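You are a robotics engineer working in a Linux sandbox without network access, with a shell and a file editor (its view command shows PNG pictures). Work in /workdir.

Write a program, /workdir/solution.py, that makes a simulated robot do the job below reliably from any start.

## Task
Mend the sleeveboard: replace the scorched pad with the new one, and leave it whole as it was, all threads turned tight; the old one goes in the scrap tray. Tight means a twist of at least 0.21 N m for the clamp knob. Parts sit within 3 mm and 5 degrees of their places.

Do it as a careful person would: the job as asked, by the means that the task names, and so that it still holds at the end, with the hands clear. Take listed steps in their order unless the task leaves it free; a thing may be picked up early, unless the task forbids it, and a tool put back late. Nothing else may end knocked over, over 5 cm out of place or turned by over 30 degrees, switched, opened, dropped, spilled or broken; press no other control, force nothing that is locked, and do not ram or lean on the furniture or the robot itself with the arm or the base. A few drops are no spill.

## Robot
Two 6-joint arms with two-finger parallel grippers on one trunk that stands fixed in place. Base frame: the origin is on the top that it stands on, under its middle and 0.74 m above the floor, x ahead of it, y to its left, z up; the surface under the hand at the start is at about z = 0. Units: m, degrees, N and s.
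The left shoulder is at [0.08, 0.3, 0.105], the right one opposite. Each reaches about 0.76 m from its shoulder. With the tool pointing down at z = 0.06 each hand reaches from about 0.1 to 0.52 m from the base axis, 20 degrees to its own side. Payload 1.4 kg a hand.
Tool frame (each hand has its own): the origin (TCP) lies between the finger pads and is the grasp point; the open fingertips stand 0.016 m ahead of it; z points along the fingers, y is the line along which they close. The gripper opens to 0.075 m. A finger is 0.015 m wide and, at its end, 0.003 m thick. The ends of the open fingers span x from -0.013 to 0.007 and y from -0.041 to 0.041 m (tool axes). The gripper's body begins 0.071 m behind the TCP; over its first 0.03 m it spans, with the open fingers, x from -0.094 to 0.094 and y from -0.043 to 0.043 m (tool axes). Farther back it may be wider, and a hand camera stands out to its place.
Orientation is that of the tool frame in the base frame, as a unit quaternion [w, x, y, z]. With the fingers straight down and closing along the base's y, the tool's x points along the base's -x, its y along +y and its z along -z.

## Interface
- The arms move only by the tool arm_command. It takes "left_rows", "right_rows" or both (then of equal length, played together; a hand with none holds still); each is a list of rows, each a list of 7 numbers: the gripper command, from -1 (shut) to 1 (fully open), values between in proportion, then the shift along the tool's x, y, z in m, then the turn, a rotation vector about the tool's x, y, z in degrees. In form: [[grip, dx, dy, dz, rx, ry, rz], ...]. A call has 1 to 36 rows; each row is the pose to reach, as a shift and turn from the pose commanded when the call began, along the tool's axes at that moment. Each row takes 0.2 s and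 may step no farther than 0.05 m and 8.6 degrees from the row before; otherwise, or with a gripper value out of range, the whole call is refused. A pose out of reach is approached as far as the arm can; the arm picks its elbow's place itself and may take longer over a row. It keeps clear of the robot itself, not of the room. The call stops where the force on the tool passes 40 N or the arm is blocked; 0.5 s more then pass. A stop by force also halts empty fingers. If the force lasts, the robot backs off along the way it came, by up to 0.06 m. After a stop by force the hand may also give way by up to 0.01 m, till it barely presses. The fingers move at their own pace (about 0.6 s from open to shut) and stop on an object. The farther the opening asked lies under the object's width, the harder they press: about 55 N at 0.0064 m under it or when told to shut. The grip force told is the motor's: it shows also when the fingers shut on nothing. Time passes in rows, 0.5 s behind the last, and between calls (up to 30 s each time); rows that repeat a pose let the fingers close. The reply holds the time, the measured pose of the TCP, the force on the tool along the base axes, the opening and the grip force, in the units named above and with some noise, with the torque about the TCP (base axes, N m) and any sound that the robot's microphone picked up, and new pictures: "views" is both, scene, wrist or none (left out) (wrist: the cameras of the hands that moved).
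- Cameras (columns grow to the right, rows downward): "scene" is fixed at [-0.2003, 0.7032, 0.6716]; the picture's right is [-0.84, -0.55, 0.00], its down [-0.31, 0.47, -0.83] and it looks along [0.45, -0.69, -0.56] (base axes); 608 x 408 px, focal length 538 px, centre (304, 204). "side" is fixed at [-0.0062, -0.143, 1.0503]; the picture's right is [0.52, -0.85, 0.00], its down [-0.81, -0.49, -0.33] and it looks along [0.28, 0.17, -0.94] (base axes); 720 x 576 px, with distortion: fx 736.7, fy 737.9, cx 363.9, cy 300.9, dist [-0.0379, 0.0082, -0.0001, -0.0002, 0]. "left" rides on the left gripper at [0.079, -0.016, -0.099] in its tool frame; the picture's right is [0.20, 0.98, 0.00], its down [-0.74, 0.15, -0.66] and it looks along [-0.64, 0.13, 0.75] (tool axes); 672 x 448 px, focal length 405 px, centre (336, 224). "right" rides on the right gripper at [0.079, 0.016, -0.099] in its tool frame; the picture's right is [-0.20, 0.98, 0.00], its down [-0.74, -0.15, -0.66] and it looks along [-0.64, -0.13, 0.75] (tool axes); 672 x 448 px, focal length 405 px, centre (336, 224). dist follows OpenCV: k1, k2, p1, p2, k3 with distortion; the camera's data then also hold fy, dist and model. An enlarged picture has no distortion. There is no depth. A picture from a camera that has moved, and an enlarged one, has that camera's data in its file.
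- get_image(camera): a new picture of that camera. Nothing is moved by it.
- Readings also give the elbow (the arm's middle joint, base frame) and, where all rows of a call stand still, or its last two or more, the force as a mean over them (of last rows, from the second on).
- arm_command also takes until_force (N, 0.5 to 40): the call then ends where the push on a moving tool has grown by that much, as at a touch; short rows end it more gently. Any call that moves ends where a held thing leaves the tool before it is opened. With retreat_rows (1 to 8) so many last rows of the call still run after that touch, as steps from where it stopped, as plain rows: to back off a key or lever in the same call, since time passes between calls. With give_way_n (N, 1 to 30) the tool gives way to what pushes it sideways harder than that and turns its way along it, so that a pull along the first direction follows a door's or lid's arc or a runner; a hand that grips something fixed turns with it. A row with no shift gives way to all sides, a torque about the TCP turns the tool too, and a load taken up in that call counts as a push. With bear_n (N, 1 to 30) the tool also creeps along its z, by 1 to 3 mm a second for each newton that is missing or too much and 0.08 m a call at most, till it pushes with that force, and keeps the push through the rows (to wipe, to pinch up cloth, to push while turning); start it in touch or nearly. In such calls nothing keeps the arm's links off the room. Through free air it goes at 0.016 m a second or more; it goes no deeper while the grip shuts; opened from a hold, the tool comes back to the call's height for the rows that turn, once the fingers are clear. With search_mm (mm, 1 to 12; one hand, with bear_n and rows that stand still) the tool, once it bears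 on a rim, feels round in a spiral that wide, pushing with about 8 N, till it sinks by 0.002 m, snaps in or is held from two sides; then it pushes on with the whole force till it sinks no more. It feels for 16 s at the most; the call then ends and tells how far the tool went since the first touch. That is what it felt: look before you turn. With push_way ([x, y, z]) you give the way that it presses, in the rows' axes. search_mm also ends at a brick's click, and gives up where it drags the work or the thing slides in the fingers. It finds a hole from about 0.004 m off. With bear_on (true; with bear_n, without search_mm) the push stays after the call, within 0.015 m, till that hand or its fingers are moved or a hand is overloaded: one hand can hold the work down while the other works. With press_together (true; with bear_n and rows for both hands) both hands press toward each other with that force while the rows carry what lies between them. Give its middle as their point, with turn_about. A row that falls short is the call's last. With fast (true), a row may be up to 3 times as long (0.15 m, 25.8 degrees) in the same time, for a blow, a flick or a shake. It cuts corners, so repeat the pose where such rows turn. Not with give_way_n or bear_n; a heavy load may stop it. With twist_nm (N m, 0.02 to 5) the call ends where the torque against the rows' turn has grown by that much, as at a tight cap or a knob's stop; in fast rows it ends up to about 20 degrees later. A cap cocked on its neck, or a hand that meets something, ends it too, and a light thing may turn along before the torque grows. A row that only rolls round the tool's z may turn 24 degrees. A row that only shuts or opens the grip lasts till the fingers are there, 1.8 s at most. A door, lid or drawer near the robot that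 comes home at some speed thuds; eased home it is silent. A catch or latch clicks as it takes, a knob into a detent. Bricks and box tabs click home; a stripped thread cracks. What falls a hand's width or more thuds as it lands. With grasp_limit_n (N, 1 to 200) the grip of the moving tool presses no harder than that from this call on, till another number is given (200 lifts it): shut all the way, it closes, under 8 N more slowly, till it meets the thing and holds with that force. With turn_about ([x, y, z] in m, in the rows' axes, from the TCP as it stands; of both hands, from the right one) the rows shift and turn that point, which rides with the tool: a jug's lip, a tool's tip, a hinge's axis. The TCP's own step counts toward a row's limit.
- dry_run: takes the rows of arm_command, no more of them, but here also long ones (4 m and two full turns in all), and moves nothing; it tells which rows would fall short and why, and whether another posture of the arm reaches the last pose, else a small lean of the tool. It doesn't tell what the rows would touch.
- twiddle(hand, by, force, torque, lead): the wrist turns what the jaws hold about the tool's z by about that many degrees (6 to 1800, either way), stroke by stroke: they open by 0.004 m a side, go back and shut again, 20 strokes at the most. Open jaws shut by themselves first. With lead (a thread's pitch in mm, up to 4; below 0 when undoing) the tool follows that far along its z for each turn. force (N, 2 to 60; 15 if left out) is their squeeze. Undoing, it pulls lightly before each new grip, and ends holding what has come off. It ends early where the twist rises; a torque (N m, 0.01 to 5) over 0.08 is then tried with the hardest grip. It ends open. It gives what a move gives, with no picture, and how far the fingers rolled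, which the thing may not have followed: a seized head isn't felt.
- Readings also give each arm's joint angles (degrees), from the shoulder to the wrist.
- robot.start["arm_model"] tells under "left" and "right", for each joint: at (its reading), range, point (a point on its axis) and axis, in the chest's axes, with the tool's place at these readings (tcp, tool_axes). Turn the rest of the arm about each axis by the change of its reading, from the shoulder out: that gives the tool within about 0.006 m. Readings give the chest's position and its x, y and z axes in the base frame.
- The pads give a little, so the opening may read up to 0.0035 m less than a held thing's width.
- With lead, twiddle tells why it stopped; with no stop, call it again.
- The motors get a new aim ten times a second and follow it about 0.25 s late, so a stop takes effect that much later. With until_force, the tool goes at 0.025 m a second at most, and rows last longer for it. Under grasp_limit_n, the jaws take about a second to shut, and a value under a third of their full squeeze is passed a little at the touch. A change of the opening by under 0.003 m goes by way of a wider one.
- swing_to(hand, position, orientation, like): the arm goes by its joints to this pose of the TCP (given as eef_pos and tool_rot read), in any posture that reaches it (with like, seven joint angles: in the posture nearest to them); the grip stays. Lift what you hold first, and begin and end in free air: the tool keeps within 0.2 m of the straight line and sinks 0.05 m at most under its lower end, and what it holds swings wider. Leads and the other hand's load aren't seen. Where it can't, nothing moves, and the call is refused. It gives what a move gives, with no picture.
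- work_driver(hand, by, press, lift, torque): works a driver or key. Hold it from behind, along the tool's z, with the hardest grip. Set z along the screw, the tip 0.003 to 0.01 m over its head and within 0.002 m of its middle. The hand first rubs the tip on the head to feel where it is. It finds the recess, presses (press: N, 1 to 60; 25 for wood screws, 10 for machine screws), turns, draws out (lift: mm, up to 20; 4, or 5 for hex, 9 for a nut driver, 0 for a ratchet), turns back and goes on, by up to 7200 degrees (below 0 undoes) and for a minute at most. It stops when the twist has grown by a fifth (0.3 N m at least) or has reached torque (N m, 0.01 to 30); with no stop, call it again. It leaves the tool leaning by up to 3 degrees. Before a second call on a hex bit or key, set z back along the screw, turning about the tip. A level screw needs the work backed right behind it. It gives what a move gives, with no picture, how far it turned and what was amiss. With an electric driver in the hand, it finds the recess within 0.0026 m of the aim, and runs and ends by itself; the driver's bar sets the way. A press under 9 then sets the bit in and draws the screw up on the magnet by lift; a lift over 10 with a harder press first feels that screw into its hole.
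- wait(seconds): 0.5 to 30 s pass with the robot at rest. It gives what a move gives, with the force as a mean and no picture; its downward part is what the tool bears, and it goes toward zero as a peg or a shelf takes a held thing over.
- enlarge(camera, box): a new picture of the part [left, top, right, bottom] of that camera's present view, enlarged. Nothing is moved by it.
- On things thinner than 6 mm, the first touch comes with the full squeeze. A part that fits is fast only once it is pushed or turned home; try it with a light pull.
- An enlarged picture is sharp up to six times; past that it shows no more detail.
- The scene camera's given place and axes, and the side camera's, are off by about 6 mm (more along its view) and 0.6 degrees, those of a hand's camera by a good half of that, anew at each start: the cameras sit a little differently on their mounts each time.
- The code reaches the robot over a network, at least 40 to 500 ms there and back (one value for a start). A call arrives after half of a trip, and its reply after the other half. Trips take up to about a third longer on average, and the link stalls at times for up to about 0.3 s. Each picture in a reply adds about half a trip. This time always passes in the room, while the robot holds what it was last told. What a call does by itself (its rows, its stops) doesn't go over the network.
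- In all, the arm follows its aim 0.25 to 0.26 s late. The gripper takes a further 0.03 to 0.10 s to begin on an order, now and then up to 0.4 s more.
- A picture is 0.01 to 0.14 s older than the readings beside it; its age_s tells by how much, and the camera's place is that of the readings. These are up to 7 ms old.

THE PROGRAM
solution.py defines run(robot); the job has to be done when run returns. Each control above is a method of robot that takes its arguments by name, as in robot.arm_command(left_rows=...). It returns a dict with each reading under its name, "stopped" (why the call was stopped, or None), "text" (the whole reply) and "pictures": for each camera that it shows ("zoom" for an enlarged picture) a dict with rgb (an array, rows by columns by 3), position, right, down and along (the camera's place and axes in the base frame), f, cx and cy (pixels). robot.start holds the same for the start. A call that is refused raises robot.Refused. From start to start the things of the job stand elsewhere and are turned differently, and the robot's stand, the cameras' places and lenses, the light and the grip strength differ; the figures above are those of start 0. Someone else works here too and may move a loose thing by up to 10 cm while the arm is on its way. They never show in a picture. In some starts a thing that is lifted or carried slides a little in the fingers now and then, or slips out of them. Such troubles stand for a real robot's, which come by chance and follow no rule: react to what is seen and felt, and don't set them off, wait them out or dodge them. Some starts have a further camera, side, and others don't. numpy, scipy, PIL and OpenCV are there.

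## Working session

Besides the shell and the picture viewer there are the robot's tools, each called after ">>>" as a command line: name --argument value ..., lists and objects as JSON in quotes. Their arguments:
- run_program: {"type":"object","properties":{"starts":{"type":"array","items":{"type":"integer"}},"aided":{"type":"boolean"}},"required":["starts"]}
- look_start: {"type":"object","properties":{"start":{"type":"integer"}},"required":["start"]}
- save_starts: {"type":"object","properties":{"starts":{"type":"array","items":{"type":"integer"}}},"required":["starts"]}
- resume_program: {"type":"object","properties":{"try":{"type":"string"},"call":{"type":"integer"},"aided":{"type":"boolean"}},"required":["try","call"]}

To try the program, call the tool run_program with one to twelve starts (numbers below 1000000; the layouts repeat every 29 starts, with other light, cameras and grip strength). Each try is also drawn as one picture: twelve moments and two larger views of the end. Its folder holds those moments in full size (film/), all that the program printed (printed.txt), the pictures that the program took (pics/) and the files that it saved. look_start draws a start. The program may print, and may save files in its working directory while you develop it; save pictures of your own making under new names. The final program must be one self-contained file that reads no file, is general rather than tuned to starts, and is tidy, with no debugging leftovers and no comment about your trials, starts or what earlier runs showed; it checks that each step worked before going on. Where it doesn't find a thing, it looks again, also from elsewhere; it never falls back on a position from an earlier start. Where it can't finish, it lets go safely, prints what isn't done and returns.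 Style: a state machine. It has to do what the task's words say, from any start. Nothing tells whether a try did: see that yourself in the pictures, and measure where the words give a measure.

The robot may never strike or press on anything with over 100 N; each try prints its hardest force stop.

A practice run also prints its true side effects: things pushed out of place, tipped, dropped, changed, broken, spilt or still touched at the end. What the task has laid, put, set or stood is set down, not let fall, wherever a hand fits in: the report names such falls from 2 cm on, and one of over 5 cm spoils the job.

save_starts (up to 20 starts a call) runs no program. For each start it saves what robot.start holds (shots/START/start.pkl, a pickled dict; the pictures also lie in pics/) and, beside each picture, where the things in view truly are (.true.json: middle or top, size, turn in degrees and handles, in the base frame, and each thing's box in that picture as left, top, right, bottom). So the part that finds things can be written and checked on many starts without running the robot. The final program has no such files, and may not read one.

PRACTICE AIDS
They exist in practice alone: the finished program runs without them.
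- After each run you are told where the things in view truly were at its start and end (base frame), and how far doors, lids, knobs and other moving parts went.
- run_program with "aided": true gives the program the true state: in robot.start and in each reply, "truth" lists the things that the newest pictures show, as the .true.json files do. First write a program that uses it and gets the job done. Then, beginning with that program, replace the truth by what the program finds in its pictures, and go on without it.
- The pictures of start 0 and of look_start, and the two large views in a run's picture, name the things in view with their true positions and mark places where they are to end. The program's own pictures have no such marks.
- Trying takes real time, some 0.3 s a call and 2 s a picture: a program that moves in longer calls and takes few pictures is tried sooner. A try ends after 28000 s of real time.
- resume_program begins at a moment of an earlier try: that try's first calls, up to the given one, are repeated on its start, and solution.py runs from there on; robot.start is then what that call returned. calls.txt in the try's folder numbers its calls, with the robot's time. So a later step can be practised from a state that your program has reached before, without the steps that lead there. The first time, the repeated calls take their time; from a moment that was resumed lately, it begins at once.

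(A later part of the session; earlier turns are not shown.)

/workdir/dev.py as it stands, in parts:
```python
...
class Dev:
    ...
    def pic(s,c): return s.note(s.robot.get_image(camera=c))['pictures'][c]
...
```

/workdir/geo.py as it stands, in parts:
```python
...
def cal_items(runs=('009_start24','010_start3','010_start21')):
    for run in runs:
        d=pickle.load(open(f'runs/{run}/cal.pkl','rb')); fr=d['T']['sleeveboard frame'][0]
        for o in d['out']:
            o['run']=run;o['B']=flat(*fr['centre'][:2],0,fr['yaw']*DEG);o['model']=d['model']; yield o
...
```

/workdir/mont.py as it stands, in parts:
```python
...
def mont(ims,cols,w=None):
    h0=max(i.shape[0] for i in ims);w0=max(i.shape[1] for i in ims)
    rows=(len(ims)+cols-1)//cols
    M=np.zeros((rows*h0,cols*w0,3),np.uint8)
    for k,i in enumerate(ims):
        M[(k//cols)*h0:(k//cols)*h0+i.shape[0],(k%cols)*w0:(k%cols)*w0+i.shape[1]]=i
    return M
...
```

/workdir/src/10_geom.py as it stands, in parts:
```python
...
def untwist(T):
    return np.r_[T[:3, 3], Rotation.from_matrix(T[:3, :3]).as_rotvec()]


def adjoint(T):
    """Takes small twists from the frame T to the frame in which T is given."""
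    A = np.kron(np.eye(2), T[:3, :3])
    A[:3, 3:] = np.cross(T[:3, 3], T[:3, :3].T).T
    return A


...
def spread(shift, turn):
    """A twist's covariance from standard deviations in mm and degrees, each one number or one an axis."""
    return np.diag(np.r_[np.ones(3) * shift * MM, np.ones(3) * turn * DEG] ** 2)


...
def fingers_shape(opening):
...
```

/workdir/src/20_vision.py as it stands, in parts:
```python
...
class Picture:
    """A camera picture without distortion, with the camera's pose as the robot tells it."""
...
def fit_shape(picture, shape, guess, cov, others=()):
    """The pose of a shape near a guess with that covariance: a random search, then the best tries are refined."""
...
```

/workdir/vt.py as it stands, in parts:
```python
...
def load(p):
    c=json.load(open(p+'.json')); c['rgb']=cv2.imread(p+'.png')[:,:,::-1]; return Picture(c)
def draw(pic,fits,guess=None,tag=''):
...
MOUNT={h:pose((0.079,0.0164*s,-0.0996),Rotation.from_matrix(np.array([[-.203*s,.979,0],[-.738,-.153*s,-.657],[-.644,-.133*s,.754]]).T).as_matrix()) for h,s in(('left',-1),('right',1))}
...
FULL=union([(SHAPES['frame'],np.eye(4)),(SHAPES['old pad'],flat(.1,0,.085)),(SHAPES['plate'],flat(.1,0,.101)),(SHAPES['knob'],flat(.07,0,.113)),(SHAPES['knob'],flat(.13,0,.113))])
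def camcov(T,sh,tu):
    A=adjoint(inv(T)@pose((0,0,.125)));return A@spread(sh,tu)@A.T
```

```bash
cd /workdir && cat vt.py geo.py t5.py tools_truth.py solution.py build.sh pv.py mont.py
```

```text
from lib import *
import json,time,pickle
from mont import mont
def load(p):
    c=json.load(open(p+'.json')); c['rgb']=cv2.imread(p+'.png')[:,:,::-1]; return Picture(c)
def draw(pic,fits,guess=None,tag=''):
    im=np.ascontiguousarray(pic.rgb[:,:,::-1].astype(np.uint8))
    if guess is not None:
        for p in guess: cv2.circle(im,tuple(int(v*16) for v in p),8,(255,0,255),-1,16,4)
    for f in fits:
        if f.n==0: continue
        e=f.edges;good=(np.abs(f.miss)<1.2)&(f.weight>.3)
        for p,g in zip(e.pixels,good.any(1)): cv2.circle(im,tuple(int(v*16) for v in p),16,(0,255,0) if g else (0,0,255),-1,16,4)
    cv2.putText(im,tag+' '+' '.join('%.2f/%d'%(f.share,f.n) for f in fits),(4,16),0,.55,(0,255,255),1)
    return im
MOUNT={h:pose((0.079,0.0164*s,-0.0996),Rotation.from_matrix(np.array([[-.203*s,.979,0],[-.738,-.153*s,-.657],[-.644,-.133*s,.754]]).T).as_matrix()) for h,s in(('left',-1),('right',1))}
def union(parts):
    S=Shape()
    for sh,T in parts:
        e=sh.edges.copy();e[:,:3]=carry(T,e[:,:3]);e[:,3:6]=e[:,3:6]@T[:3,:3].T;e[:,6]+=len(S.planes)
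        S.edges=np.vstack([S.edges,e]);S.paints+=sh.paints
        for pl in sh.planes:
            n=pl[:,:3]@T[:3,:3].T;S.planes.append(np.c_[n,pl[:,3]-n@T[:3,3]])
    return S
FULL=union([(SHAPES['frame'],np.eye(4)),(SHAPES['old pad'],flat(.1,0,.085)),(SHAPES['plate'],flat(.1,0,.101)),(SHAPES['knob'],flat(.07,0,.113)),(SHAPES['knob'],flat(.13,0,.113))])
def camcov(T,sh,tu):
    A=adjoint(inv(T)@pose((0,0,.125)));return A@spread(sh,tu)@A.T
from vt import *
from dev import Rq
import sys
def refine_geo(build,P,sig,items,iters=3,cov=None):
    names=list(P); th=np.array([P[k] for k in names],float); th0=th.copy(); s=np.array([sig.get(k,3) for k in names],float)
    def mk(t,key):
        S=build({k:v*MM for k,v in zip(names,t)},key); S.edges=np.c_[S.edges,np.arange(len(S.edges))]; return S
    for it in range(iters):
        H=np.diag(1/s**2); g=(th0-th)/s**2; cache={}; sh=[];rms=[]
        for item in items:
            key=item['key']
            if key not in cache: cache[key]=[mk(th,key)]+[mk(th+1e-2*np.eye(len(th))[k],key) for k in range(len(th))]
            S=cache[key]; pic=item['pic']
            f=refine(pic,S[0],item['T'],item['G'],item['cov'],item['others'],[(2.5,2),(2,1.5)] if it<2 else [(1.5,1.2),(1.2,1)])
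            if f.n==0: continue
            item['T']=f.T; e=Edges(pic,S[0],f.T,item['others']); where,st=e.candidates(pic,5); w=st*np.exp(-.5*(where/(2 if it<2 else 1.2))**2); w=w/(w.sum(1,keepdims=True)+.15)
            W=w.sum(1); r=(w*where).sum(1)/(W+1e-9); sh.append(f.share); rms.append(np.sqrt((W*r*r).sum()/W.sum()))
            idx=e.rows[:,9].astype(int); Jt=np.zeros((e.n,len(th)))
            P0=carry(f.T,e.rows[:,:3]); al=e.rows[:,3:6]@f.T[:3,:3].T; up=np.abs(unit(np.cross(P0,al))@f.T[:3,2]); bv=(up+np.sqrt(1-up**2)-1)*pic.f/P0[:,2]
            for k in range(len(th)):
                if len(S[k+1].edges)!=len(S[0].edges): continue
                d=S[k+1].edges[idx]-S[0].edges[idx]
                Jt[:,k]=((e.rate[:,:3]*d[:,:3]).sum(1)-bv*d[:,8])/1e-2
            W=W/0.6**2*min(1,100/e.n); Pi=np.linalg.inv(item['cov'])
            A=(e.rate.T*W)@e.rate+Pi; B=(e.rate.T*W)@Jt; ga=e.rate.T@(W*r)-Pi@untwist(inv(item['G'])@f.T)
            H+=(Jt.T*W)@Jt-B.T@np.linalg.solve(A,B); g+=Jt.T@(W*r)-B.T@np.linalg.solve(A,ga)
        th=th+np.linalg.solve(H,g); print('it',it,'share %.3f rms %.3f'%(np.mean(sh),np.mean(rms)),flush=True)
    sd=np.sqrt(np.diag(np.linalg.inv(H))); print({k:'%.2f+-%.2f'%(v,d) for k,v,d in zip(names,th,sd)})
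    return dict(zip(names,th))
def cal_items(runs=('009_start24','010_start3','010_start21')):
    for run in runs:
        d=pickle.load(open(f'runs/{run}/cal.pkl','rb')); fr=d['T']['sleeveboard frame'][0]
        for o in d['out']:
            o['run']=run;o['B']=flat(*fr['centre'][:2],0,fr['yaw']*DEG);o['model']=d['model']; yield o
if __name__=='__main__':
    import lib
    items=[]
    F0=FINGER.copy()/MM
    P={'tz':15,'tx':7,'ty':3,'by':7.5,'bz':-16,'bx':7,'cy':23,'cz':-55,'cx':7,'ex':-6,'ez':15,'fx':-48,'gx':-26,'iy':0}
    def build(p,op):
        v=F0.copy()*MM
        v[0]=(p['tx'],0,p['tz']);v[1]=(p['tx'],p['ty'],p['tz']);v[2]=(p['bx'],p['by'],p['bz']);v[3]=(p['cx'],p['cy'],p['cz']);v[6]=(p['ex'],0,p['ez']);v[7]=(p['fx'],0,-.05);v[9]=(p['gx'],0,-.016)
        v[:,1]+=p['iy']
        lib.FINGER=v; return fingers_shape(op)
    src=[(pickle.load(open(f'shots/{s}/start.pkl','rb'))['pictures'][h],h,.075) for s in range(29) for h in('left','right')]
    src+=[(o['pic'],o['h'],round(o['r'][o['h']+'_opening'],3)) for o in cal_items() if o['tag']=='jaw' and o['r'][o['h']+'_opening']>.01]
    for c,h,op in src:
        pic=Picture(c);G=inv(MOUNT[h]);cov=adjoint(MOUNT[h])@spread(2,.3)@adjoint(MOUNT[h]).T
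        f=fit_shape(pic,fingers_shape(op),G,cov);items.append(dict(pic=pic,T=f.T,G=G,cov=cov,others=[],key=op,h=h))
    refine_geo(build,P,{},items,5)
    for h in('left','right'):
        E=np.array([untwist(inv(MOUNT[h])@inv(i['T'])) for i in items[:58] if i['h']==h])*[1e3,1e3,1e3,57.3,57.3,57.3];print(h,E.mean(0).round(2),E.std(0).round(2))
    print((np.array([untwist(inv(MOUNT[i['h']])@inv(i['T'])) for i in items[58:]])*[1e3,1e3,1e3,57.3,57.3,57.3]).round(1))
from vt import *
B=flat(.17,.008,0,-115*DEG);N=flat(.316,.298,0,17*DEG)@flat(.0975,0)
L=[('003_start2/pics/012_right',FULL,B),('003_start2/pics/019_right',FULL,B),('004_start2/pics/008_right',FULL,B),('008_start2/pics/306_right',SHAPES['frame'],B),('008_start2/pics/332_right',SHAPES['frame'],B),('008_start2/pics/385_left',SHAPES['frame'],B),
('008_start2/pics/359_left',SHAPES['new pad'],N),('007_start2/pics/262_right',SHAPES['plate'],flat(.327,-.289,0,179*DEG)),('007_start2/pics/156_right',SHAPES['knob'],flat(.262,-.164))]
ims=[]
for n,S,W in L:
    pic=load('runs/'+n);h=n.split('_')[-1];G=inv(pic.told)@W;t=time.time()
    F=fingers_shape(.075);Tf=inv(MOUNT[h]);ff=fit_shape(pic,F,Tf,camcov(Tf,2,.3))
    f=fit_shape(pic,S,G,camcov(G,5,3),[(F,ff.T)])
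    E=untwist(inv(pic.told@inv(MOUNT[h]))@W@inv(f.T)@ff.T)
    print(n,'%.2f s'%(time.time()-t),(E[:3]*1000).round(1),(E[3:]/DEG).round(1),'mount',(untwist(MOUNT[h]@ff.T)*[1e3,1e3,1e3,57,57,57]).round(1))
    ims.append(draw(pic,[f,ff],Edges(pic,S,G,[]).pixels))
cv2.imwrite('view/a.jpg',mont(ims,3),[1,90])
import json,glob,pickle,numpy as np
def truth(s):
    out={}
    for f in sorted(glob.glob(f'shots/{s}/pics/*.true.json')):
        for t in json.load(open(f))['things']:
            if 'centre' in t:
                k=t['name']
                out.setdefault(k,[])
                if not any(u['centre']==t['centre'] for u in out[k]): out[k].append(t)
    return out
if __name__=='__main__':
  for s in range(29):
    T=truth(s)
    d=pickle.load(open(f'shots/{s}/start.pkl','rb'))
    print(s,list(d['pictures']), d['left_eef_pos'],d['right_eef_pos'],d['chest position'], d['pictures']['scene']['position'], d['pictures']['side']['position'] if 'side' in d['pictures'] else None)
    for k in ['sleeveboard frame','scorched pad','clamp plate','clamp knob','new pad','scrap tray','sleeveboard leaflet']:
        for t in T.get(k,[]): print('    ',k,t['centre'],t['size'],t['yaw'])
    print('     others',[(k,v[0]['centre'][:2]) for k,v in T.items() if k not in ['sleeveboard frame','scorched pad','clamp plate','clamp knob','new pad','scrap tray','sleeveboard leaflet']])
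import sys; sys.path.insert(0,'/workdir')
from dev import *
def run(robot):
    D=Dev(robot); out=[]
    pl=np.array(D.T['clamp plate'][0]['centre']); yaw=D.T['clamp plate'][0]['yaw']; rng=np.random.default_rng(1)
    u=np.array([np.cos(np.radians(yaw)),np.sin(np.radians(yaw)),0])
    def rec(h,tag):
        c=D.pic(h); out.append(dict(h=h,tag=tag,pic=c,r={k:v for k,v in D.r.items() if k not in('pictures','text','truth','arm_model')}))
    for h in ('right','left'):
        rec(h,'start')
        sy=-.3 if h=='right' else .3
        D.go(h,[.3,sy*.9,.17],down(0,-5))
        for g in (-1,-.3,.3,1):
            D.jaws(h,g);rec(h,'jaw')
        poses=[]
        while len(poses)<12:
            p=pl-u*rng.uniform(-.04,.14)+np.r_[rng.normal(0,.03,2),0]; p[2]=rng.uniform(.165,.21)
            az=np.degrees(np.arctan2(p[1]-sy,p[0]-.06))
            R=rot(rng.normal(size=3),rng.uniform(0,12))@down(az+rng.uniform(-100,100))
            q,e,m=D.K[h].ik(p,R)
            if e>1e-3 or m.min()<3 or p[0]<.14: continue
            cam=p+R@[.079,0,-.099]; v=R.T@(pl-cam); v/=np.linalg.norm(v)
            if v@[-.644,0,.754]<.93 or v[0]<-.75: continue
            poses.append((q,p,R))
        poses.sort(key=lambda a:a[0][5])
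        for i,(q,p,R) in enumerate(poses):
            q0=D.q(h);n=min(36,int(max(np.abs(q-q0).max(),np.abs(q-q0).sum()*.7)/5)+3)
            D.play(h,[D.K[h].fk(q0+(q-q0)*min(1,(k+1)/(n-1))) for k in range(n)]);rec(h,'pose')
            if i==6:
                for d in ([.015,0,0],[-.015,0,0],[0,.015,0],[0,-.015,0],[0,0,-.015],[0,0,.008]):
                    D.line(h,p+d,R);D.line(h,p,R,hold=1);rec(h,'back')
                for a in (10,-10):
                    D.line(h,p,R@rot([0,0,1],a));D.line(h,p,R,hold=1);rec(h,'back')
        D.go(h,[.3,sy*1.1,.17],down(0,-5))
    pickle.dump(dict(out=out,model=robot.start['arm_model'],T=D.T),open('cal.pkl','wb'))
#!/bin/bash
cd /workdir; cat src/[0-8]*.py > lib.py
import sys,glob,cv2,os
from mont import mont
# usage: pv.py rundir first last [cols] [scale] [filter]
run=sorted(glob.glob('runs/*'+sys.argv[1]+'*'))[-1]; a,b=int(sys.argv[2]),int(sys.argv[3]); cols=int(sys.argv[4]) if len(sys.argv)>4 else 2
sc=float(sys.argv[5]) if len(sys.argv)>5 else 1; fl=sys.argv[6] if len(sys.argv)>6 else ''
ims=[]
for f in sorted(glob.glob(run+'/pics/*.png')):
    n=os.path.basename(f)
    if a<=int(n.split('_')[0])<=b and fl in n and int(n.split('_')[0])>0:
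        im=cv2.imread(f); im=cv2.resize(im,None,fx=sc*672/im.shape[1],fy=sc*672/im.shape[1],interpolation=cv2.INTER_AREA); cv2.putText(im,n[:-4],(4,16),0,.5,(0,255,255),1); ims.append(im)
print(run,len(ims)); cv2.imwrite('view/a.jpg',mont(ims,cols),[1,92])
import pickle,numpy as np,cv2,sys
def mont(ims,cols,w=None):
    h0=max(i.shape[0] for i in ims);w0=max(i.shape[1] for i in ims)
    rows=(len(ims)+cols-1)//cols
    M=np.zeros((rows*h0,cols*w0,3),np.uint8)
    for k,i in enumerate(ims):
        M[(k//cols)*h0:(k//cols)*h0+i.shape[0],(k%cols)*w0:(k%cols)*w0+i.shape[1]]=i
    return M
if __name__=='__main__':
  for cam in ('scene','side'):
    for g in range(3):
        ims=[]
        for s in range(g*10,min(29,g*10+10)):
            d=pickle.load(open(f'shots/{s}/start.pkl','rb'))
            im=d['pictures'][cam]['rgb'][:,:,::-1].copy()
            if cam=='side': im=cv2.resize(im,None,fx=608/im.shape[1],fy=608/im.shape[1],interpolation=cv2.INTER_AREA)
            cv2.putText(im,str(s),(5,25),0,1,(0,255,255),2)
            ims.append(im)
        cv2.imwrite(f'view/{cam}{g}.jpg',mont(ims,3),[1,90])
```

```bash
cd /workdir && cat > t6.py <<'E'
from geo import *
out=[];ims=[]
for o in cal_items():
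    if o['tag'] not in('pose','back'): continue
    h=o['h'];pic=Picture(o['pic']);G=inv(pic.told)@o['B']
    F=fingers_shape(o['r'][h+'_opening']);Tf=inv(MOUNT[h]);ff=fit_shape(pic,F,Tf,adjoint(MOUNT[h])@spread(2,.3)@adjoint(MOUNT[h]).T)
    f=fit_shape(pic,FULL,G,camcov(G,7,3),[(F,ff.T)])
    E=untwist(inv(pic.told@inv(MOUNT[h]))@o['B']@inv(f.T)@ff.T)
    print(o['run'],h,o['tag'],'%.2f %d'%(f.share,f.n),(E[:3]*1000).round(1),(E[3:]/DEG).round(1),np.array(o['r'][h+'_joint angles'])[[0,1,3,4,5,6]],o['r'][h+'_wrist_force'])
    out.append(dict(run=o['run'],h=h,tag=o['tag'],r=o['r'],B=o['B'],model=o['model'],T=f.T,I=f.information,share=f.share,Tf=ff.T,If=ff.information,told=pic.told))
    ims.append(draw(pic,[f,ff]))
pickle.dump(out,open('calfit.pkl','wb'))
cv2.imwrite('view/a.jpg',mont(ims[:40:7],3),[1,90])
E
python t6.py | cut -c1-170; python -c "
import pickle;d=pickle.load(open('/workdir/runs/009_start24/cal.pkl','rb'));print(d['T']['sleeveboard frame'],d['T']['clamp knob'],d['T']['scorched pad']);print(d['model']['right'])"
```

```text
009_start24 right pose 0.82 431 [-6.1 -0.4  0.1] [1.8 0.6 2.6] [ 77.9   8.1  85.9  83.8  89.7 -91.6] [0.4, -2.0, -0.9]
009_start24 right pose 0.79 477 [-5.3 -0.7  1.6] [ 1.8 -0.7  1.7] [ 70.5  -1.4  93.6  83.3  88.7 -89.6] [0.4, 3.5, 1.5]
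009_start24 right pose 0.77 455 [-5.8  0.2  1.9] [ 1.1 -1.9  2.3] [ 70.9  13.8  79.7  84.1  95.  -85. ] [-0.8, -3.6, -2.8]
009_start24 right pose 0.84 481 [-6.9 -0.9  0.5] [1.3 0.5 1.6] [ 73.8   1.5  90.7  83.9  91.3 -79.8] [1.5, 1.6, 2.1]
009_start24 right pose 0.88 387 [-3.5  0.1  1.7] [ 1.8 -0.7  2.4] [ 75.4   1.1  89.4  84.   83.6 -76.9] [0.4, -1.9, -3.2]
009_start24 right pose 0.88 404 [-4.9  0.   1.5] [ 1.9 -1.1  2.3] [ 77.3  -2.6  95.1  80.1  85.9 -75.7] [0.8, 2.9, 2.8]
009_start24 right pose 0.85 374 [-4.4  0.8  1.6] [ 1.2 -2.1  2.2] [ 77.8  -0.3  90.4  82.9  85.5 -64.7] [-0.1, -3.0, -3.3]
009_start24 right back 0.86 368 [-4.4  0.2  2.1] [ 1.2 -1.8  1.8] [ 77.2   0.8  89.2  83.5  84.5 -65.6] [1.1, 1.4, 1.7]
009_start24 right back 0.86 353 [-6.1  1.4  2.4] [ 1.2 -2.   1.7] [ 78.3   0.1  90.1  83.5  84.8 -64.5] [-0.1, 0.7, 0.9]
009_start24 right back 0.85 353 [-6.2  1.2  2.1] [ 1.2 -1.9  1.7] [ 77.6   1.1  89.2  83.3  84.8 -65. ] [-0.6, 1.7, 0.0]
009_start24 right back 0.86 405 [-4.5  0.3  2.2] [ 1.3 -2.1  1.9] [ 77.3  -1.   91.3  83.4  84.8 -65.4] [-0.5, -3.6, -2.4]
009_start24 right back 0.85 396 [-4.6  0.3  2. ] [ 1.3 -1.9  2. ] [ 77.4  -0.1  91.4  82.5  84.6 -65.4] [-0.5, -2.4, -2.5]
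009_start24 right back 0.85 354 [-4.7  0.5  1.9] [ 1.2 -1.9  2. ] [ 77.8   1.1  88.7  84.1  84.7 -65.1] [1.5, 2.7, 2.4]
009_start24 right back 0.85 359 [-5.5  0.7  2. ] [ 1.3 -1.9  1.8] [ 77.4   1.1  89.1  83.5  84.7 -64.5] [-0.2, 0.3, 0.5]
009_start24 right back 0.86 385 [-4.6  0.6  2. ] [ 1.3 -2.   1.9] [ 77.9  -0.9  91.1  83.2  84.8 -65.9] [-1.0, -3.8, -3.7]
009_start24 right pose 0.80 481 [-6.2  1.9  3. ] [ 1.2 -2.1  2.2] [ 71.4  -2.9  96.1  83.2  93.  -62.9] [0.7, 3.3, 1.8]
009_start24 right pose 0.84 468 [-6.   2.1  1. ] [ 1.8 -0.3  2.1] [ 72.7   1.7  93.1  81.4  86.3 -61. ] [-0.9, -3.6, -2.4]
009_start24 right pose 0.83 430 [-6.   4.   1.1] [ 1.2 -2.   2.4] [ 79.1   3.3  89.8  83.1  93.  -36.9] [0.0, -2.8, -1.9]
009_start24 right pose 0.82 367 [-6.1  6.2  2.5] [ 1.9 -1.9  2. ] [ 74.6   3.4  89.7  81.6  89.9 -32.5] [-0.7, 0.2, -1.4]
009_start24 right pose 0.79 488 [-5.8  7.   1.5] [ 1.5 -2.4  2.1] [ 73.6   4.5  88.4  83.9  93.9 -23.3] [-1.1, -3.2, -2.6]
009_start24 left pose 0.82 332 [ 5.  -4.5  4.5] [ 1.2 -0.3 -0.3] [ 79.4   1.9  90.7  82.1  88.4 -83.2] [-0.4, 2.3, -1.5]
009_start24 left pose 0.89 202 [ 2.5 -3.5  2.2] [ 1.8 -0.7  0.4] [ 64.6 -16.7 108.   78.4  86.5 -83.2] [0.0, -2.0, 1.0]
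009_start24 left pose 0.92 395 [ 6.  -1.1  2.7] [ 1.4  0.2 -0.2] [ 68.1   5.9  79.8  82.9  87.6 -59.3] [-0.9, 3.3, -2.6]
009_start24 left pose 0.84 360 [ 4.5 -1.4  4.2] [0.8 0.2 0.1] [ 65.6  12.3  78.   82.9  83.9 -57.8] [-2.8, 3.2, -3.1]
009_start24 left pose 0.92 381 [6.6 0.8 3.6] [ 1.4 -0.1 -0.3] [ 68.5  10.8  77.9  83.1  81.7 -52.6] [2.1, -3.5, 3.0]
009_start24 left pose 0.87 316 [ 6.8 -0.8  5.8] [ 1.1 -0.3  0.2] [ 85.9  18.3  70.5  84.1  97.7 -43.2] [0.4, 2.3, -2.6]
009_start24 left pose 0.80 410 [ 5.2 -0.   2.6] [0.7 0.4 0.3] [ 74.4   7.2  84.3  83.9  92.1 -36.2] [0.7, -2.8, 2.4]
009_start24 left back 0.81 410 [6.3 1.  2.4] [ 0.7  0.4 -0. ] [ 73.3   6.2  85.3  83.2  90.8 -37. ] [1.7, -2.1, 1.5]
009_start24 left back 0.76 414 [ 4.8 -0.7  2.6] [0.8 0.4 0.2] [ 74.1   4.6  87.3  82.7  91.2 -35.2] [-0.6, 2.2, -0.9]
009_start24 left back 0.78 412 [6.  0.5 2. ] [0.7 0.4 0. ] [ 73.6   4.7  86.6  82.8  91.3 -36.6] [-0.7, 4.7, -4.4]
009_start24 left back 0.81 410 [5.7 0.2 2.8] [0.7 0.4 0.1] [ 74.1   7.4  84.2  83.4  91.2 -36. ] [1.4, -3.4, 0.9]
009_start24 left back 0.76 412 [ 5.2 -0.3  2.1] [0.7 0.4 0.3] [ 73.9   5.2  87.2  82.1  91.2 -35.9] [-0.1, 1.0, -2.1]
009_start24 left back 0.76 410 [ 5.3 -0.   2.2] [0.7 0.4 0.2] [ 74.    5.8  85.5  83.2  91.3 -36. ] [0.0, -1.5, 1.3]
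009_start24 left back 0.77 415 [5.7 0.4 2.5] [0.8 0.4 0.1] [ 74.3   5.5  87.1  82.6  91.2 -36.7] [0.1, -0.5, -0.8]
009_start24 left back 0.76 400 [6.2 1.3 2.3] [ 0.6  0.6 -0. ] [ 73.5   5.8  85.2  82.8  91.1 -35.2] [1.1, -2.4, 2.2]
009_start24 left pose 0.82 229 [4.2 0.2 1.1] [0.6 0.3 0.2] [ 63.3  -3.1  92.6  81.4  91.7 -24.7] [0.0, -2.7, 3.1]
009_start24 left pose 0.79 279 [5.4 3.5 3.3] [-0.2  1.3  0.5] [ 66.9   6.5  86.6  76.1  87.8 -22.2] [-0.3, 4.7, -2.5]
009_start24 left pose 0.86 290 [6.  3.4 3.8] [ 0.2  0.1 -0.1] [ 74.   19.5  71.6  81.6  88.5 -22.6] [-1.8, 7.1, -4.9]
009_start24 left pose 0.80 307 [3.3 3.  2.7] [0.1 0.7 0.2] [71.7  8.3 84.4 82.7 91.1 -1.6] [0.4, -4.2, 1.3]
009_start24 left pose 0.90 468 [-4.   5.   5.6] [-2.  -0.1  0.2] [70.2 14.5 77.  79.1 90.6 79.1] [-1.0, 2.6, -1.9]
010_start3 right pose 0.87 407 [ 0.7 -7.6  1.6] [ 0.5  2.1 -5.1] [ 77.   13.1  79.3  85.3  89.3 -91.9] [-1.2, -3.0, -1.9]
010_start3 right pose 0.76 451 [ 0.2 -7.8  3.6] [ 0.4  0.  -5.5] [ 70.9   2.6  90.3  83.3  88.6 -89.6] [1.0, 3.4, 2.7]
010_start3 right pose 0.79 463 [ 1.3 -7.9  3.5] [ 0.7 -0.1 -5.2] [ 73.3   2.6  89.3  83.4  89.6 -80.8] [-1.1, -2.5, -2.0]
010_start3 right pose 0.90 400 [ 1.1 -8.   2.6] [ 0.8  0.8 -5.1] [ 75.5   4.7  84.5  83.5  84.3 -77.6] [-0.5, -2.9, -1.5]
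010_start3 right pose 0.88 386 [ 0.5 -7.3  2.6] [ 1.2  1.1 -5.1] [ 77.    2.9  90.5  81.4  85.9 -75.6] [3.0, 3.4, 2.9]
010_start3 right pose 0.86 442 [-1.4 -7.5  2. ] [ 1.   1.  -4.6] [ 78.4  -0.4  93.8  84.3  90.7 -67.6] [0.4, 1.9, 1.0]
010_start3 right pose 0.86 391 [-0.7 -8.2  3.1] [ 0.6 -0.1 -5.6] [ 77.5   2.9  86.8  84.3  85.4 -65.8] [-1.5, -3.2, -1.7]
010_start3 right back 0.87 394 [ 0.8 -8.4  3. ] [ 0.3 -0.4 -5.1] [ 76.7   4.7  85.2  83.7  84.4 -66.2] [2.6, 2.5, 1.5]
010_start3 right back 0.85 339 [-0.8 -7.8  3.4] [ 0.8 -0.1 -5.4] [ 78.    3.2  86.7  83.1  84.6 -64.5] [-0.5, 2.1, 1.6]
010_start3 right back 0.85 360 [-1.3 -7.8  3.3] [ 0.3 -0.5 -5.5] [ 77.3   5.2  84.9  83.6  84.9 -65.4] [-0.1, 3.5, 2.1]
010_start3 right back 0.87 384 [ 0.6 -8.7  3. ] [ 0.6 -0.2 -5.3] [ 77.3   2.8  87.3  83.6  84.7 -65.6] [0.1, -5.4, -4.0]
010_start3 right back 0.86 368 [ 0.2 -8.5  3.2] [ 0.5 -0.3 -5.3] [ 77.5   3.9  87.3  82.5  84.6 -65.3] [-0.2, -2.5, -2.7]
010_start3 right back 0.86 366 [-0.3 -8.4  3. ] [ 0.4 -0.4 -5.3] [ 77.4   4.4  84.9  84.3  84.8 -65.3] [-0.2, 1.6, 1.5]
010_start3 right back 0.86 385 [ 0.1 -8.1  2.9] [ 0.2 -0.5 -5.2] [ 77.1   4.9  85.   83.7  84.8 -64.5] [0.1, 2.7, 1.1]
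010_start3 right back 0.87 373 [ 0.7 -8.6  3.2] [ 0.7 -0.1 -5.3] [ 77.6   2.7  87.5  83.3  84.7 -66.1] [-0.6, -2.4, -0.9]
010_start3 right pose 0.80 447 [-2.4 -7.4  2.7] [ 0.4 -0.6 -5.1] [ 72.3   0.7  93.1  83.2  93.2 -63.5] [0.4, 2.7, 1.7]
010_start3 right pose 0.82 463 [-1.4 -8.   1.3] [ 0.7  1.2 -5.2] [ 73.7   4.8  89.6  80.6  86.3 -60.9] [-0.2, -3.0, -1.5]
010_start3 right pose 0.87 485 [-3.5 -7.3  1.5] [ 1.2 -0.2 -4.9] [ 79.    7.5  84.7  84.5  92.7 -37.5] [-0.1, -3.4, -2.3]
010_start3 right pose 0.85 389 [-4.9 -5.5  3.2] [ 1.4  0.2 -5.5] [ 74.8   6.6  85.6  81.3  89.9 -32.8] [0.3, 2.3, 1.1]
010_start3 right pose 0.89 451 [-3.1 -0.7  5.3] [ 1.3 -3.1 -5.7] [58.   3.8 93.  81.  79.1 54.4] [-1.2, 1.3, -1.1]
010_start3 left pose 0.89 312 [-6.4 14.4  6.9] [-1.4  1.5  6.5] [ 77.7  -0.4  93.1  82.1  88.8 -82.8] [0.8, 2.3, -2.1]
010_start3 left pose 0.89 269 [-8.2 10.8  0.7] [-1.4  0.4  6.4] [ 60.7 -17.9 108.3  79.6  85.6 -83.6] [0.9, -1.4, 1.0]
010_start3 left pose 0.76 309 [-7.5 14.6  8.3] [-1.2  1.8  6.8] [ 81.7  16.8  77.   83.2  95.3 -80.3] [-0.2, 4.0, -1.6]
010_start3 left pose 0.93 347 [-12.1   9.    6.2] [-2.   1.4  7.2] [ 66.9   5.4  80.1  84.2  89.  -58.7] [1.3, -2.2, 1.4]
010_start3 left pose 0.81 326 [-10.9   8.8   7. ] [-2.5  1.3  7.1] [ 62.3   9.4  80.8  83.   82.9 -58.1] [-1.9, 1.7, 0.1]
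010_start3 left pose 0.92 309 [-9.7  9.1  6.4] [-1.7 -0.5  6.1] [ 66.6   8.3  81.6  82.5  81.4 -52.3] [0.4, -1.6, 0.8]
010_start3 left pose 0.81 410 [-11.2   4.7   3.8] [-2.1 -0.8  6.2] [ 65.3  -3.9  98.1  79.1  87.4 -42.7] [1.2, -2.6, 0.7]
010_start3 left back 0.81 401 [-10.2   5.4   3.1] [-2.3 -0.8  5.9] [ 64.1  -3.4  97.7  78.9  88.2 -43.3] [1.4, 0.4, -0.3]
010_start3 left back 0.83 418 [-11.    4.5   3.5] [-2.2 -0.8  6.1] [ 65.8  -3.9  99.1  78.8  88.7 -41.5] [0.2, -1.1, -0.9]
010_start3 left back 0.82 411 [-9.8  6.1  2.7] [-2.4 -0.7  5.8] [ 64.5  -4.5  99.1  78.9  88.6 -43.3] [0.0, 2.1, -2.8]
010_start3 left back 0.80 394 [-11.5   4.9   3.7] [-2.3 -0.8  6.3] [ 65.3  -2.5  96.4  79.2  88.2 -41.9] [-0.6, -3.2, 1.4]
010_start3 left back 0.82 411 [-10.3   5.3   3.3] [-2.3 -0.7  6. ] [ 65.1  -3.9  99.   78.3  88.3 -42.5] [0.1, 1.7, -2.9]
010_start3 left back 0.80 397 [-10.8   5.3   3.1] [-2.3 -0.8  6.1] [ 65.   -3.7  97.8  79.1  88.3 -42.6] [-0.2, -1.3, 2.1]
010_start3 left back 0.82 420 [-10.9   4.8   3.3] [-2.2 -0.7  6.2] [ 65.4  -4.1  99.2  78.8  88.3 -43.4] [-1.5, 0.8, -2.6]
010_start3 left back 0.81 393 [-10.2   5.3   3.6] [-2.3 -0.8  5.9] [ 64.6  -3.   97.1  78.9  88.4 -41.9] [1.0, -2.2, -0.3]
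010_start3 left pose 0.95 217 [-11.2   7.    7.2] [-2.  -1.   5.9] [ 80.9  15.1  73.3  84.5  92.  -38.9] [-0.2, 3.4, -2.7]
010_start3 left pose 0.80 371 [-13.    4.3   5.1] [-2.1 -0.9  6.2] [ 72.2   3.9  88.3  83.   91.9 -36. ] [0.4, -4.3, 3.3]
010_start3 left pose 0.84 263 [-12.3   0.9   5.1] [-2.2 -1.4  6.1] [ 70.    8.5  80.9  84.8  91.8 -21.4] [-1.3, 3.0, -2.3]
010_start3 left pose 0.82 201 [-9.9  4.5  7.1] [-2.6 -1.6  6. ] [ 72.9  16.5  71.2  84.5  83.  -18.4] [-0.9, 2.6, -2.0]
010_start3 left pose 0.74 295 [-11.4  -1.2   7.6] [-2.5 -0.8  7. ] [71.3 14.6 76.7 83.7 93.5 -6. ] [0.1, -4.9, 2.8]
010_start21 right pose 0.93 359 [-2.5 -3.3  4.8] [-0.6 -1.  -2.9] [ 65.5   2.9  88.9  84.2  89.7 -79.9] [-0.5, -1.1, -0.1]
010_start21 right pose 0.91 495 [-4.9 -2.8  3.4] [-0.3 -1.1 -3.3] [ 59.7   4.   88.8  84.8  90.2 -69.2] [-1.4, 0.3, 0.8]
010_start21 right pose 0.91 583 [-5.1 -2.5  3.7] [ 0.4 -0.3 -3.7] [ 52.1   6.6  87.1  83.6  92.3 -65.9] [-2.6, -2.6, -2.7]
010_start21 right pose 0.86 574 [-3.4 -1.2  4.1] [-0.1 -0.8 -3. ] [ 66.6  -0.1  94.4  79.2  97.2 -42.7] [1.4, 3.4, 1.3]
010_start21 right pose 0.89 354 [-4.2 -0.7  3.8] [ 0.3 -0.8 -3.3] [ 61.5   8.5  83.1  83.7  93.3 -38.2] [-1.8, -2.0, -2.9]
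010_start21 right pose 0.85 549 [-4.2 -0.4  5.5] [ 0.1 -0.2 -2.4] [ 60.5   1.   93.9  84.6  87.  -27.4] [1.6, 3.9, 1.9]
010_start21 right pose 0.86 496 [-3.  -0.1  4.2] [ 0.5 -1.1 -3.2] [49.6  8.3 84.  84.6 80.3 -3.7] [-3.4, -2.2, -2.6]
010_start21 right back 0.84 479 [-3.  -1.8  4.7] [ 0.9 -0.3 -3.4] [48.8 10.3 82.3 84.6 79.7 -4.5] [3.8, 1.7, 2.4]
010_start21 right back 0.86 505 [-2.8  0.2  4. ] [ 0.4 -1.1 -3.1] [50.   8.  84.4 84.  79.9 -2.8] [-2.7, -2.0, -2.0]
010_start21 right back 0.88 488 [-2.9  0.2  4.3] [ 0.4 -1.1 -3.2] [50.3 10.6 81.9 84.2 80.1 -2.7] [2.6, 3.1, 1.6]
010_start21 right back 0.85 486 [-3.4 -1.7  4.1] [ 0.4 -1.1 -3. ] [49.2  8.6 83.6 84.5 80.1 -4.2] [-2.8, -2.9, -2.2]
010_start21 right back 0.86 480 [-2.9 -1.5  3.7] [ 0.4 -1.3 -2.9] [49.6  9.3 83.9 83.7 80.1 -3.4] [-3.3, -4.0, -3.8]
010_start21 right back 0.87 485 [-3.  -1.3  4.1] [ 0.4 -1.1 -2.9] [49.7  9.8 82.3 84.7 80.1 -3.4] [1.1, 1.2, 2.0]
010_start21 right back 0.86 476 [-3.1 -1.6  4.6] [ 0.5 -0.9 -3.4] [49.2  9.5 83.6 84.1 80.1 -2.3] [0.9, 0.6, -0.1]
010_start21 right back 0.88 494 [-3.4  0.1  4.8] [ 0.4 -1.  -3.2] [49.9  9.1 82.8 84.4 80.  -4.7] [-0.1, -0.3, -2.2]
010_start21 right pose 0.88 372 [-2.4 -0.8  4.5] [ 0.5 -0.3 -3.7] [55.8  8.9 82.7 82.6 93.1 -2.3] [-0.8, -0.2, -0.1]
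010_start21 right pose 0.81 264 [0.5 0.5 3.4] [ 0.3 -1.9 -3.4] [51.2  6.3 86.8 78.8 90.8 39. ] [1.9, 3.3, 1.9]
010_start21 right pose 0.82 349 [-1.2  0.3  3.3] [ 0.2 -1.5 -2.9] [51.9  6.1 88.8 83.4 83.5 54.3] [1.9, 1.3, 2.9]
010_start21 right pose 0.82 242 [1.6 0.6 3.2] [ 0.3 -1.4 -3.5] [47.4  5.4 88.3 83.3 90.7 66.7] [0.1, -0.3, -2.0]
010_start21 right pose 0.82 270 [ 0.2 -0.6  3.6] [ 0.2 -1.8 -3.2] [49.8  5.5 86.2 82.8 90.6 72.1] [-0.3, -2.5, -1.0]
010_start21 left pose 0.88 417 [ 7.7 -2.7  6.1] [ 1.9  3.3 -0.3] [ 74.2   7.9  85.2  82.4  93.7 -76.1] [1.4, 2.2, -1.0]
010_start21 left pose 0.86 391 [ 5.5 -1.6  3.7] [1.  3.9 0.7] [ 69.1   4.9  85.2  84.3  93.1 -71.5] [0.1, -2.2, -0.3]
010_start21 left pose 0.87 376 [7.4 0.8 5.1] [-0.2  3.2 -0.2] [ 70.2  18.8  69.9  84.7  92.5 -53.2] [-0.6, 3.5, -1.8]
010_start21 left pose 0.85 422 [6.3 1.8 3.1] [-1.4  2.9 -0.3] [ 62.5   9.3  80.4  83.2  88.1 -40.1] [0.7, -3.0, 3.0]
010_start21 left pose 0.90 289 [7.  3.7 7.9] [-1.8  2.8 -0.7] [ 71.8   9.4  77.6  84.2  88.1 -30.3] [-0.1, 2.9, -3.0]
010_start21 left pose 0.91 319 [4.9 4.8 5.8] [-3.5  1.1 -0.2] [ 63.1  13.8  75.5  81.9  87.3 -10.7] [-1.4, 1.2, -1.5]
010_start21 left pose 0.91 315 [4.5 5.9 5.8] [-3.4  1.3 -0.2] [60.7  6.1 88.  77.7 86.2 -7.4] [1.0, -3.1, 1.1]
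010_start21 left back 0.90 327 [4.8 6.9 5.7] [-3.3  1.3 -0.5] [60.1  5.4 87.5 78.2 85.9 -8.2] [1.9, -1.4, -0.6]
010_start21 left back 0.93 313 [4.5 5.4 5.5] [-3.2  1.1 -0.2] [61.4  3.  89.3 77.7 86.4 -6.6] [-1.8, 1.0, 0.1]
010_start21 left back 0.90 325 [5.2 6.8 5.4] [-3.3  1.3 -0.5] [60.1  4.3 89.4 77.7 86.3 -8. ] [-1.0, 2.3, -1.5]
010_start21 left back 0.92 311 [4.3 5.5 6. ] [-3.2  1.2 -0.2] [61.2  6.1 87.4 78.  86.4 -7.1] [1.2, -3.5, 1.6]
010_start21 left back 0.91 332 [4.7 5.3 5.5] [-3.3  1.3 -0.3] [60.3  4.2 89.4 77.3 86.3 -7.7] [-1.7, 0.8, -2.2]
010_start21 left back 0.90 331 [4.7 6.8 4.7] [-3.5  1.  -0.5] [60.6  5.  86.9 78.8 86.3 -7.6] [0.7, 0.1, 2.0]
010_start21 left back 0.91 333 [4.6 5.4 5.4] [-3.4  1.3 -0.2] [61.2  4.9 89.  77.7 86.3 -8.5] [0.4, -1.7, -0.1]
010_start21 left back 0.91 308 [5.  7.1 5. ] [-3.5  1.  -0.5] [59.8  4.8 88.3 77.8 86.3 -7.1] [0.3, 0.4, -1.6]
010_start21 left pose 0.92 208 [2.5 5.2 4.1] [-3.5  0.3 -0.2] [57.8  8.9 84.1 84.7 90.3 -1.4] [-2.0, 3.4, -2.4]
010_start21 left pose 0.93 415 [4.2 7.1 5.3] [-4.1  0.8 -0.2] [66.7  5.9 83.  82.5 90.1  0.2] [2.5, -3.4, 2.0]
010_start21 left pose 0.80 290 [0.4 6.4 7.1] [-4.2 -1.1  0. ] [58.6 14.  74.1 81.9 89.6 23.4] [-1.7, 2.3, -2.5]
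010_start21 left pose 0.82 298 [-3.   7.7  7.2] [-4.5 -1.7 -0.5] [63.3 11.6 79.5 83.9 89.4 37.8] [1.3, -3.1, 1.1]
010_start21 left pose 0.80 382 [-4.7  6.3  8.2] [-4.1 -2.7 -0.2] [67.9  6.3 87.  83.  97.6 56.4] [2.7, -3.5, 2.3]
[{'name': 'sleeveboard frame', 'centre': [0.182, 0.047, 0.06], 'size': [0.32, 0.09, 0.12], 'yaw': -115.0, 'tilt': 0, 'foot_top_z': [0.0, 0.12]}] [{'name': 'clamp knob', 'centre': [0.153, -0.016, 0.122], 'size': [0.032, 0.032, 0.018], 'yaw': -115.0, 'tilt': 0, 'foot_top_z': [0.113, 0.131]}, {'name': 'clamp knob', 'centre': [0.127, -0.071, 0.122], 'size': [0.032, 0.032, 0.018], 'yaw': -115.0, 'tilt': 0, 'foot_top_z': [0.113, 0.131]}] [{'name': 'scorched pad', 'centre': [0.181, 0.045, 0.093], 'size': [0.305, 0.056, 0.016], 'yaw': -115.0, 'tilt': 0, 'foot_top_z': [0.085, 0.101]}]
{'at': [0.5, 26.24, 0.0, 73.77, 81.96, 89.59, 0.06], 'range': [[-148.0, 173.0], [-88.0, 118.0], [0.0, 0.0], [2.0, 175.0], [-88.0, 88.0], [2.0, 178.0], [-118.0, 118.0]], 'point': [[0.06, -0.3, -0.0409], [0.08, -0.2998, 0.0], [0.08, -0.2998, 0.0], [0.1967, -0.2988, 0.2368], [0.4484, -0.2966, 0.2534], [0.4853, -0.2963, 0.178], [0.4446, -0.2964, 0.1441]], 'axis': [[0.0, 0.0, 1.0], [-0.0088, 1.0, 0.0], [0.0, 0.0, 0.0], [-0.0088, 1.0, 0.0], [-0.0088, 1.0, 0.0], [-0.9994, -0.0088, 0.0343], [-0.0344, 0.0068, -0.9994]], 'slides': [False, False, False, False, False, False, False], 'tcp': [0.3962, -0.2958, 0.0147], 'tool_axes': [[-0.9994, -0.0078, 0.0343], [-0.0075, 0.9999, 0.0071], [-0.0344, 0.0068, -0.9994]]}
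```

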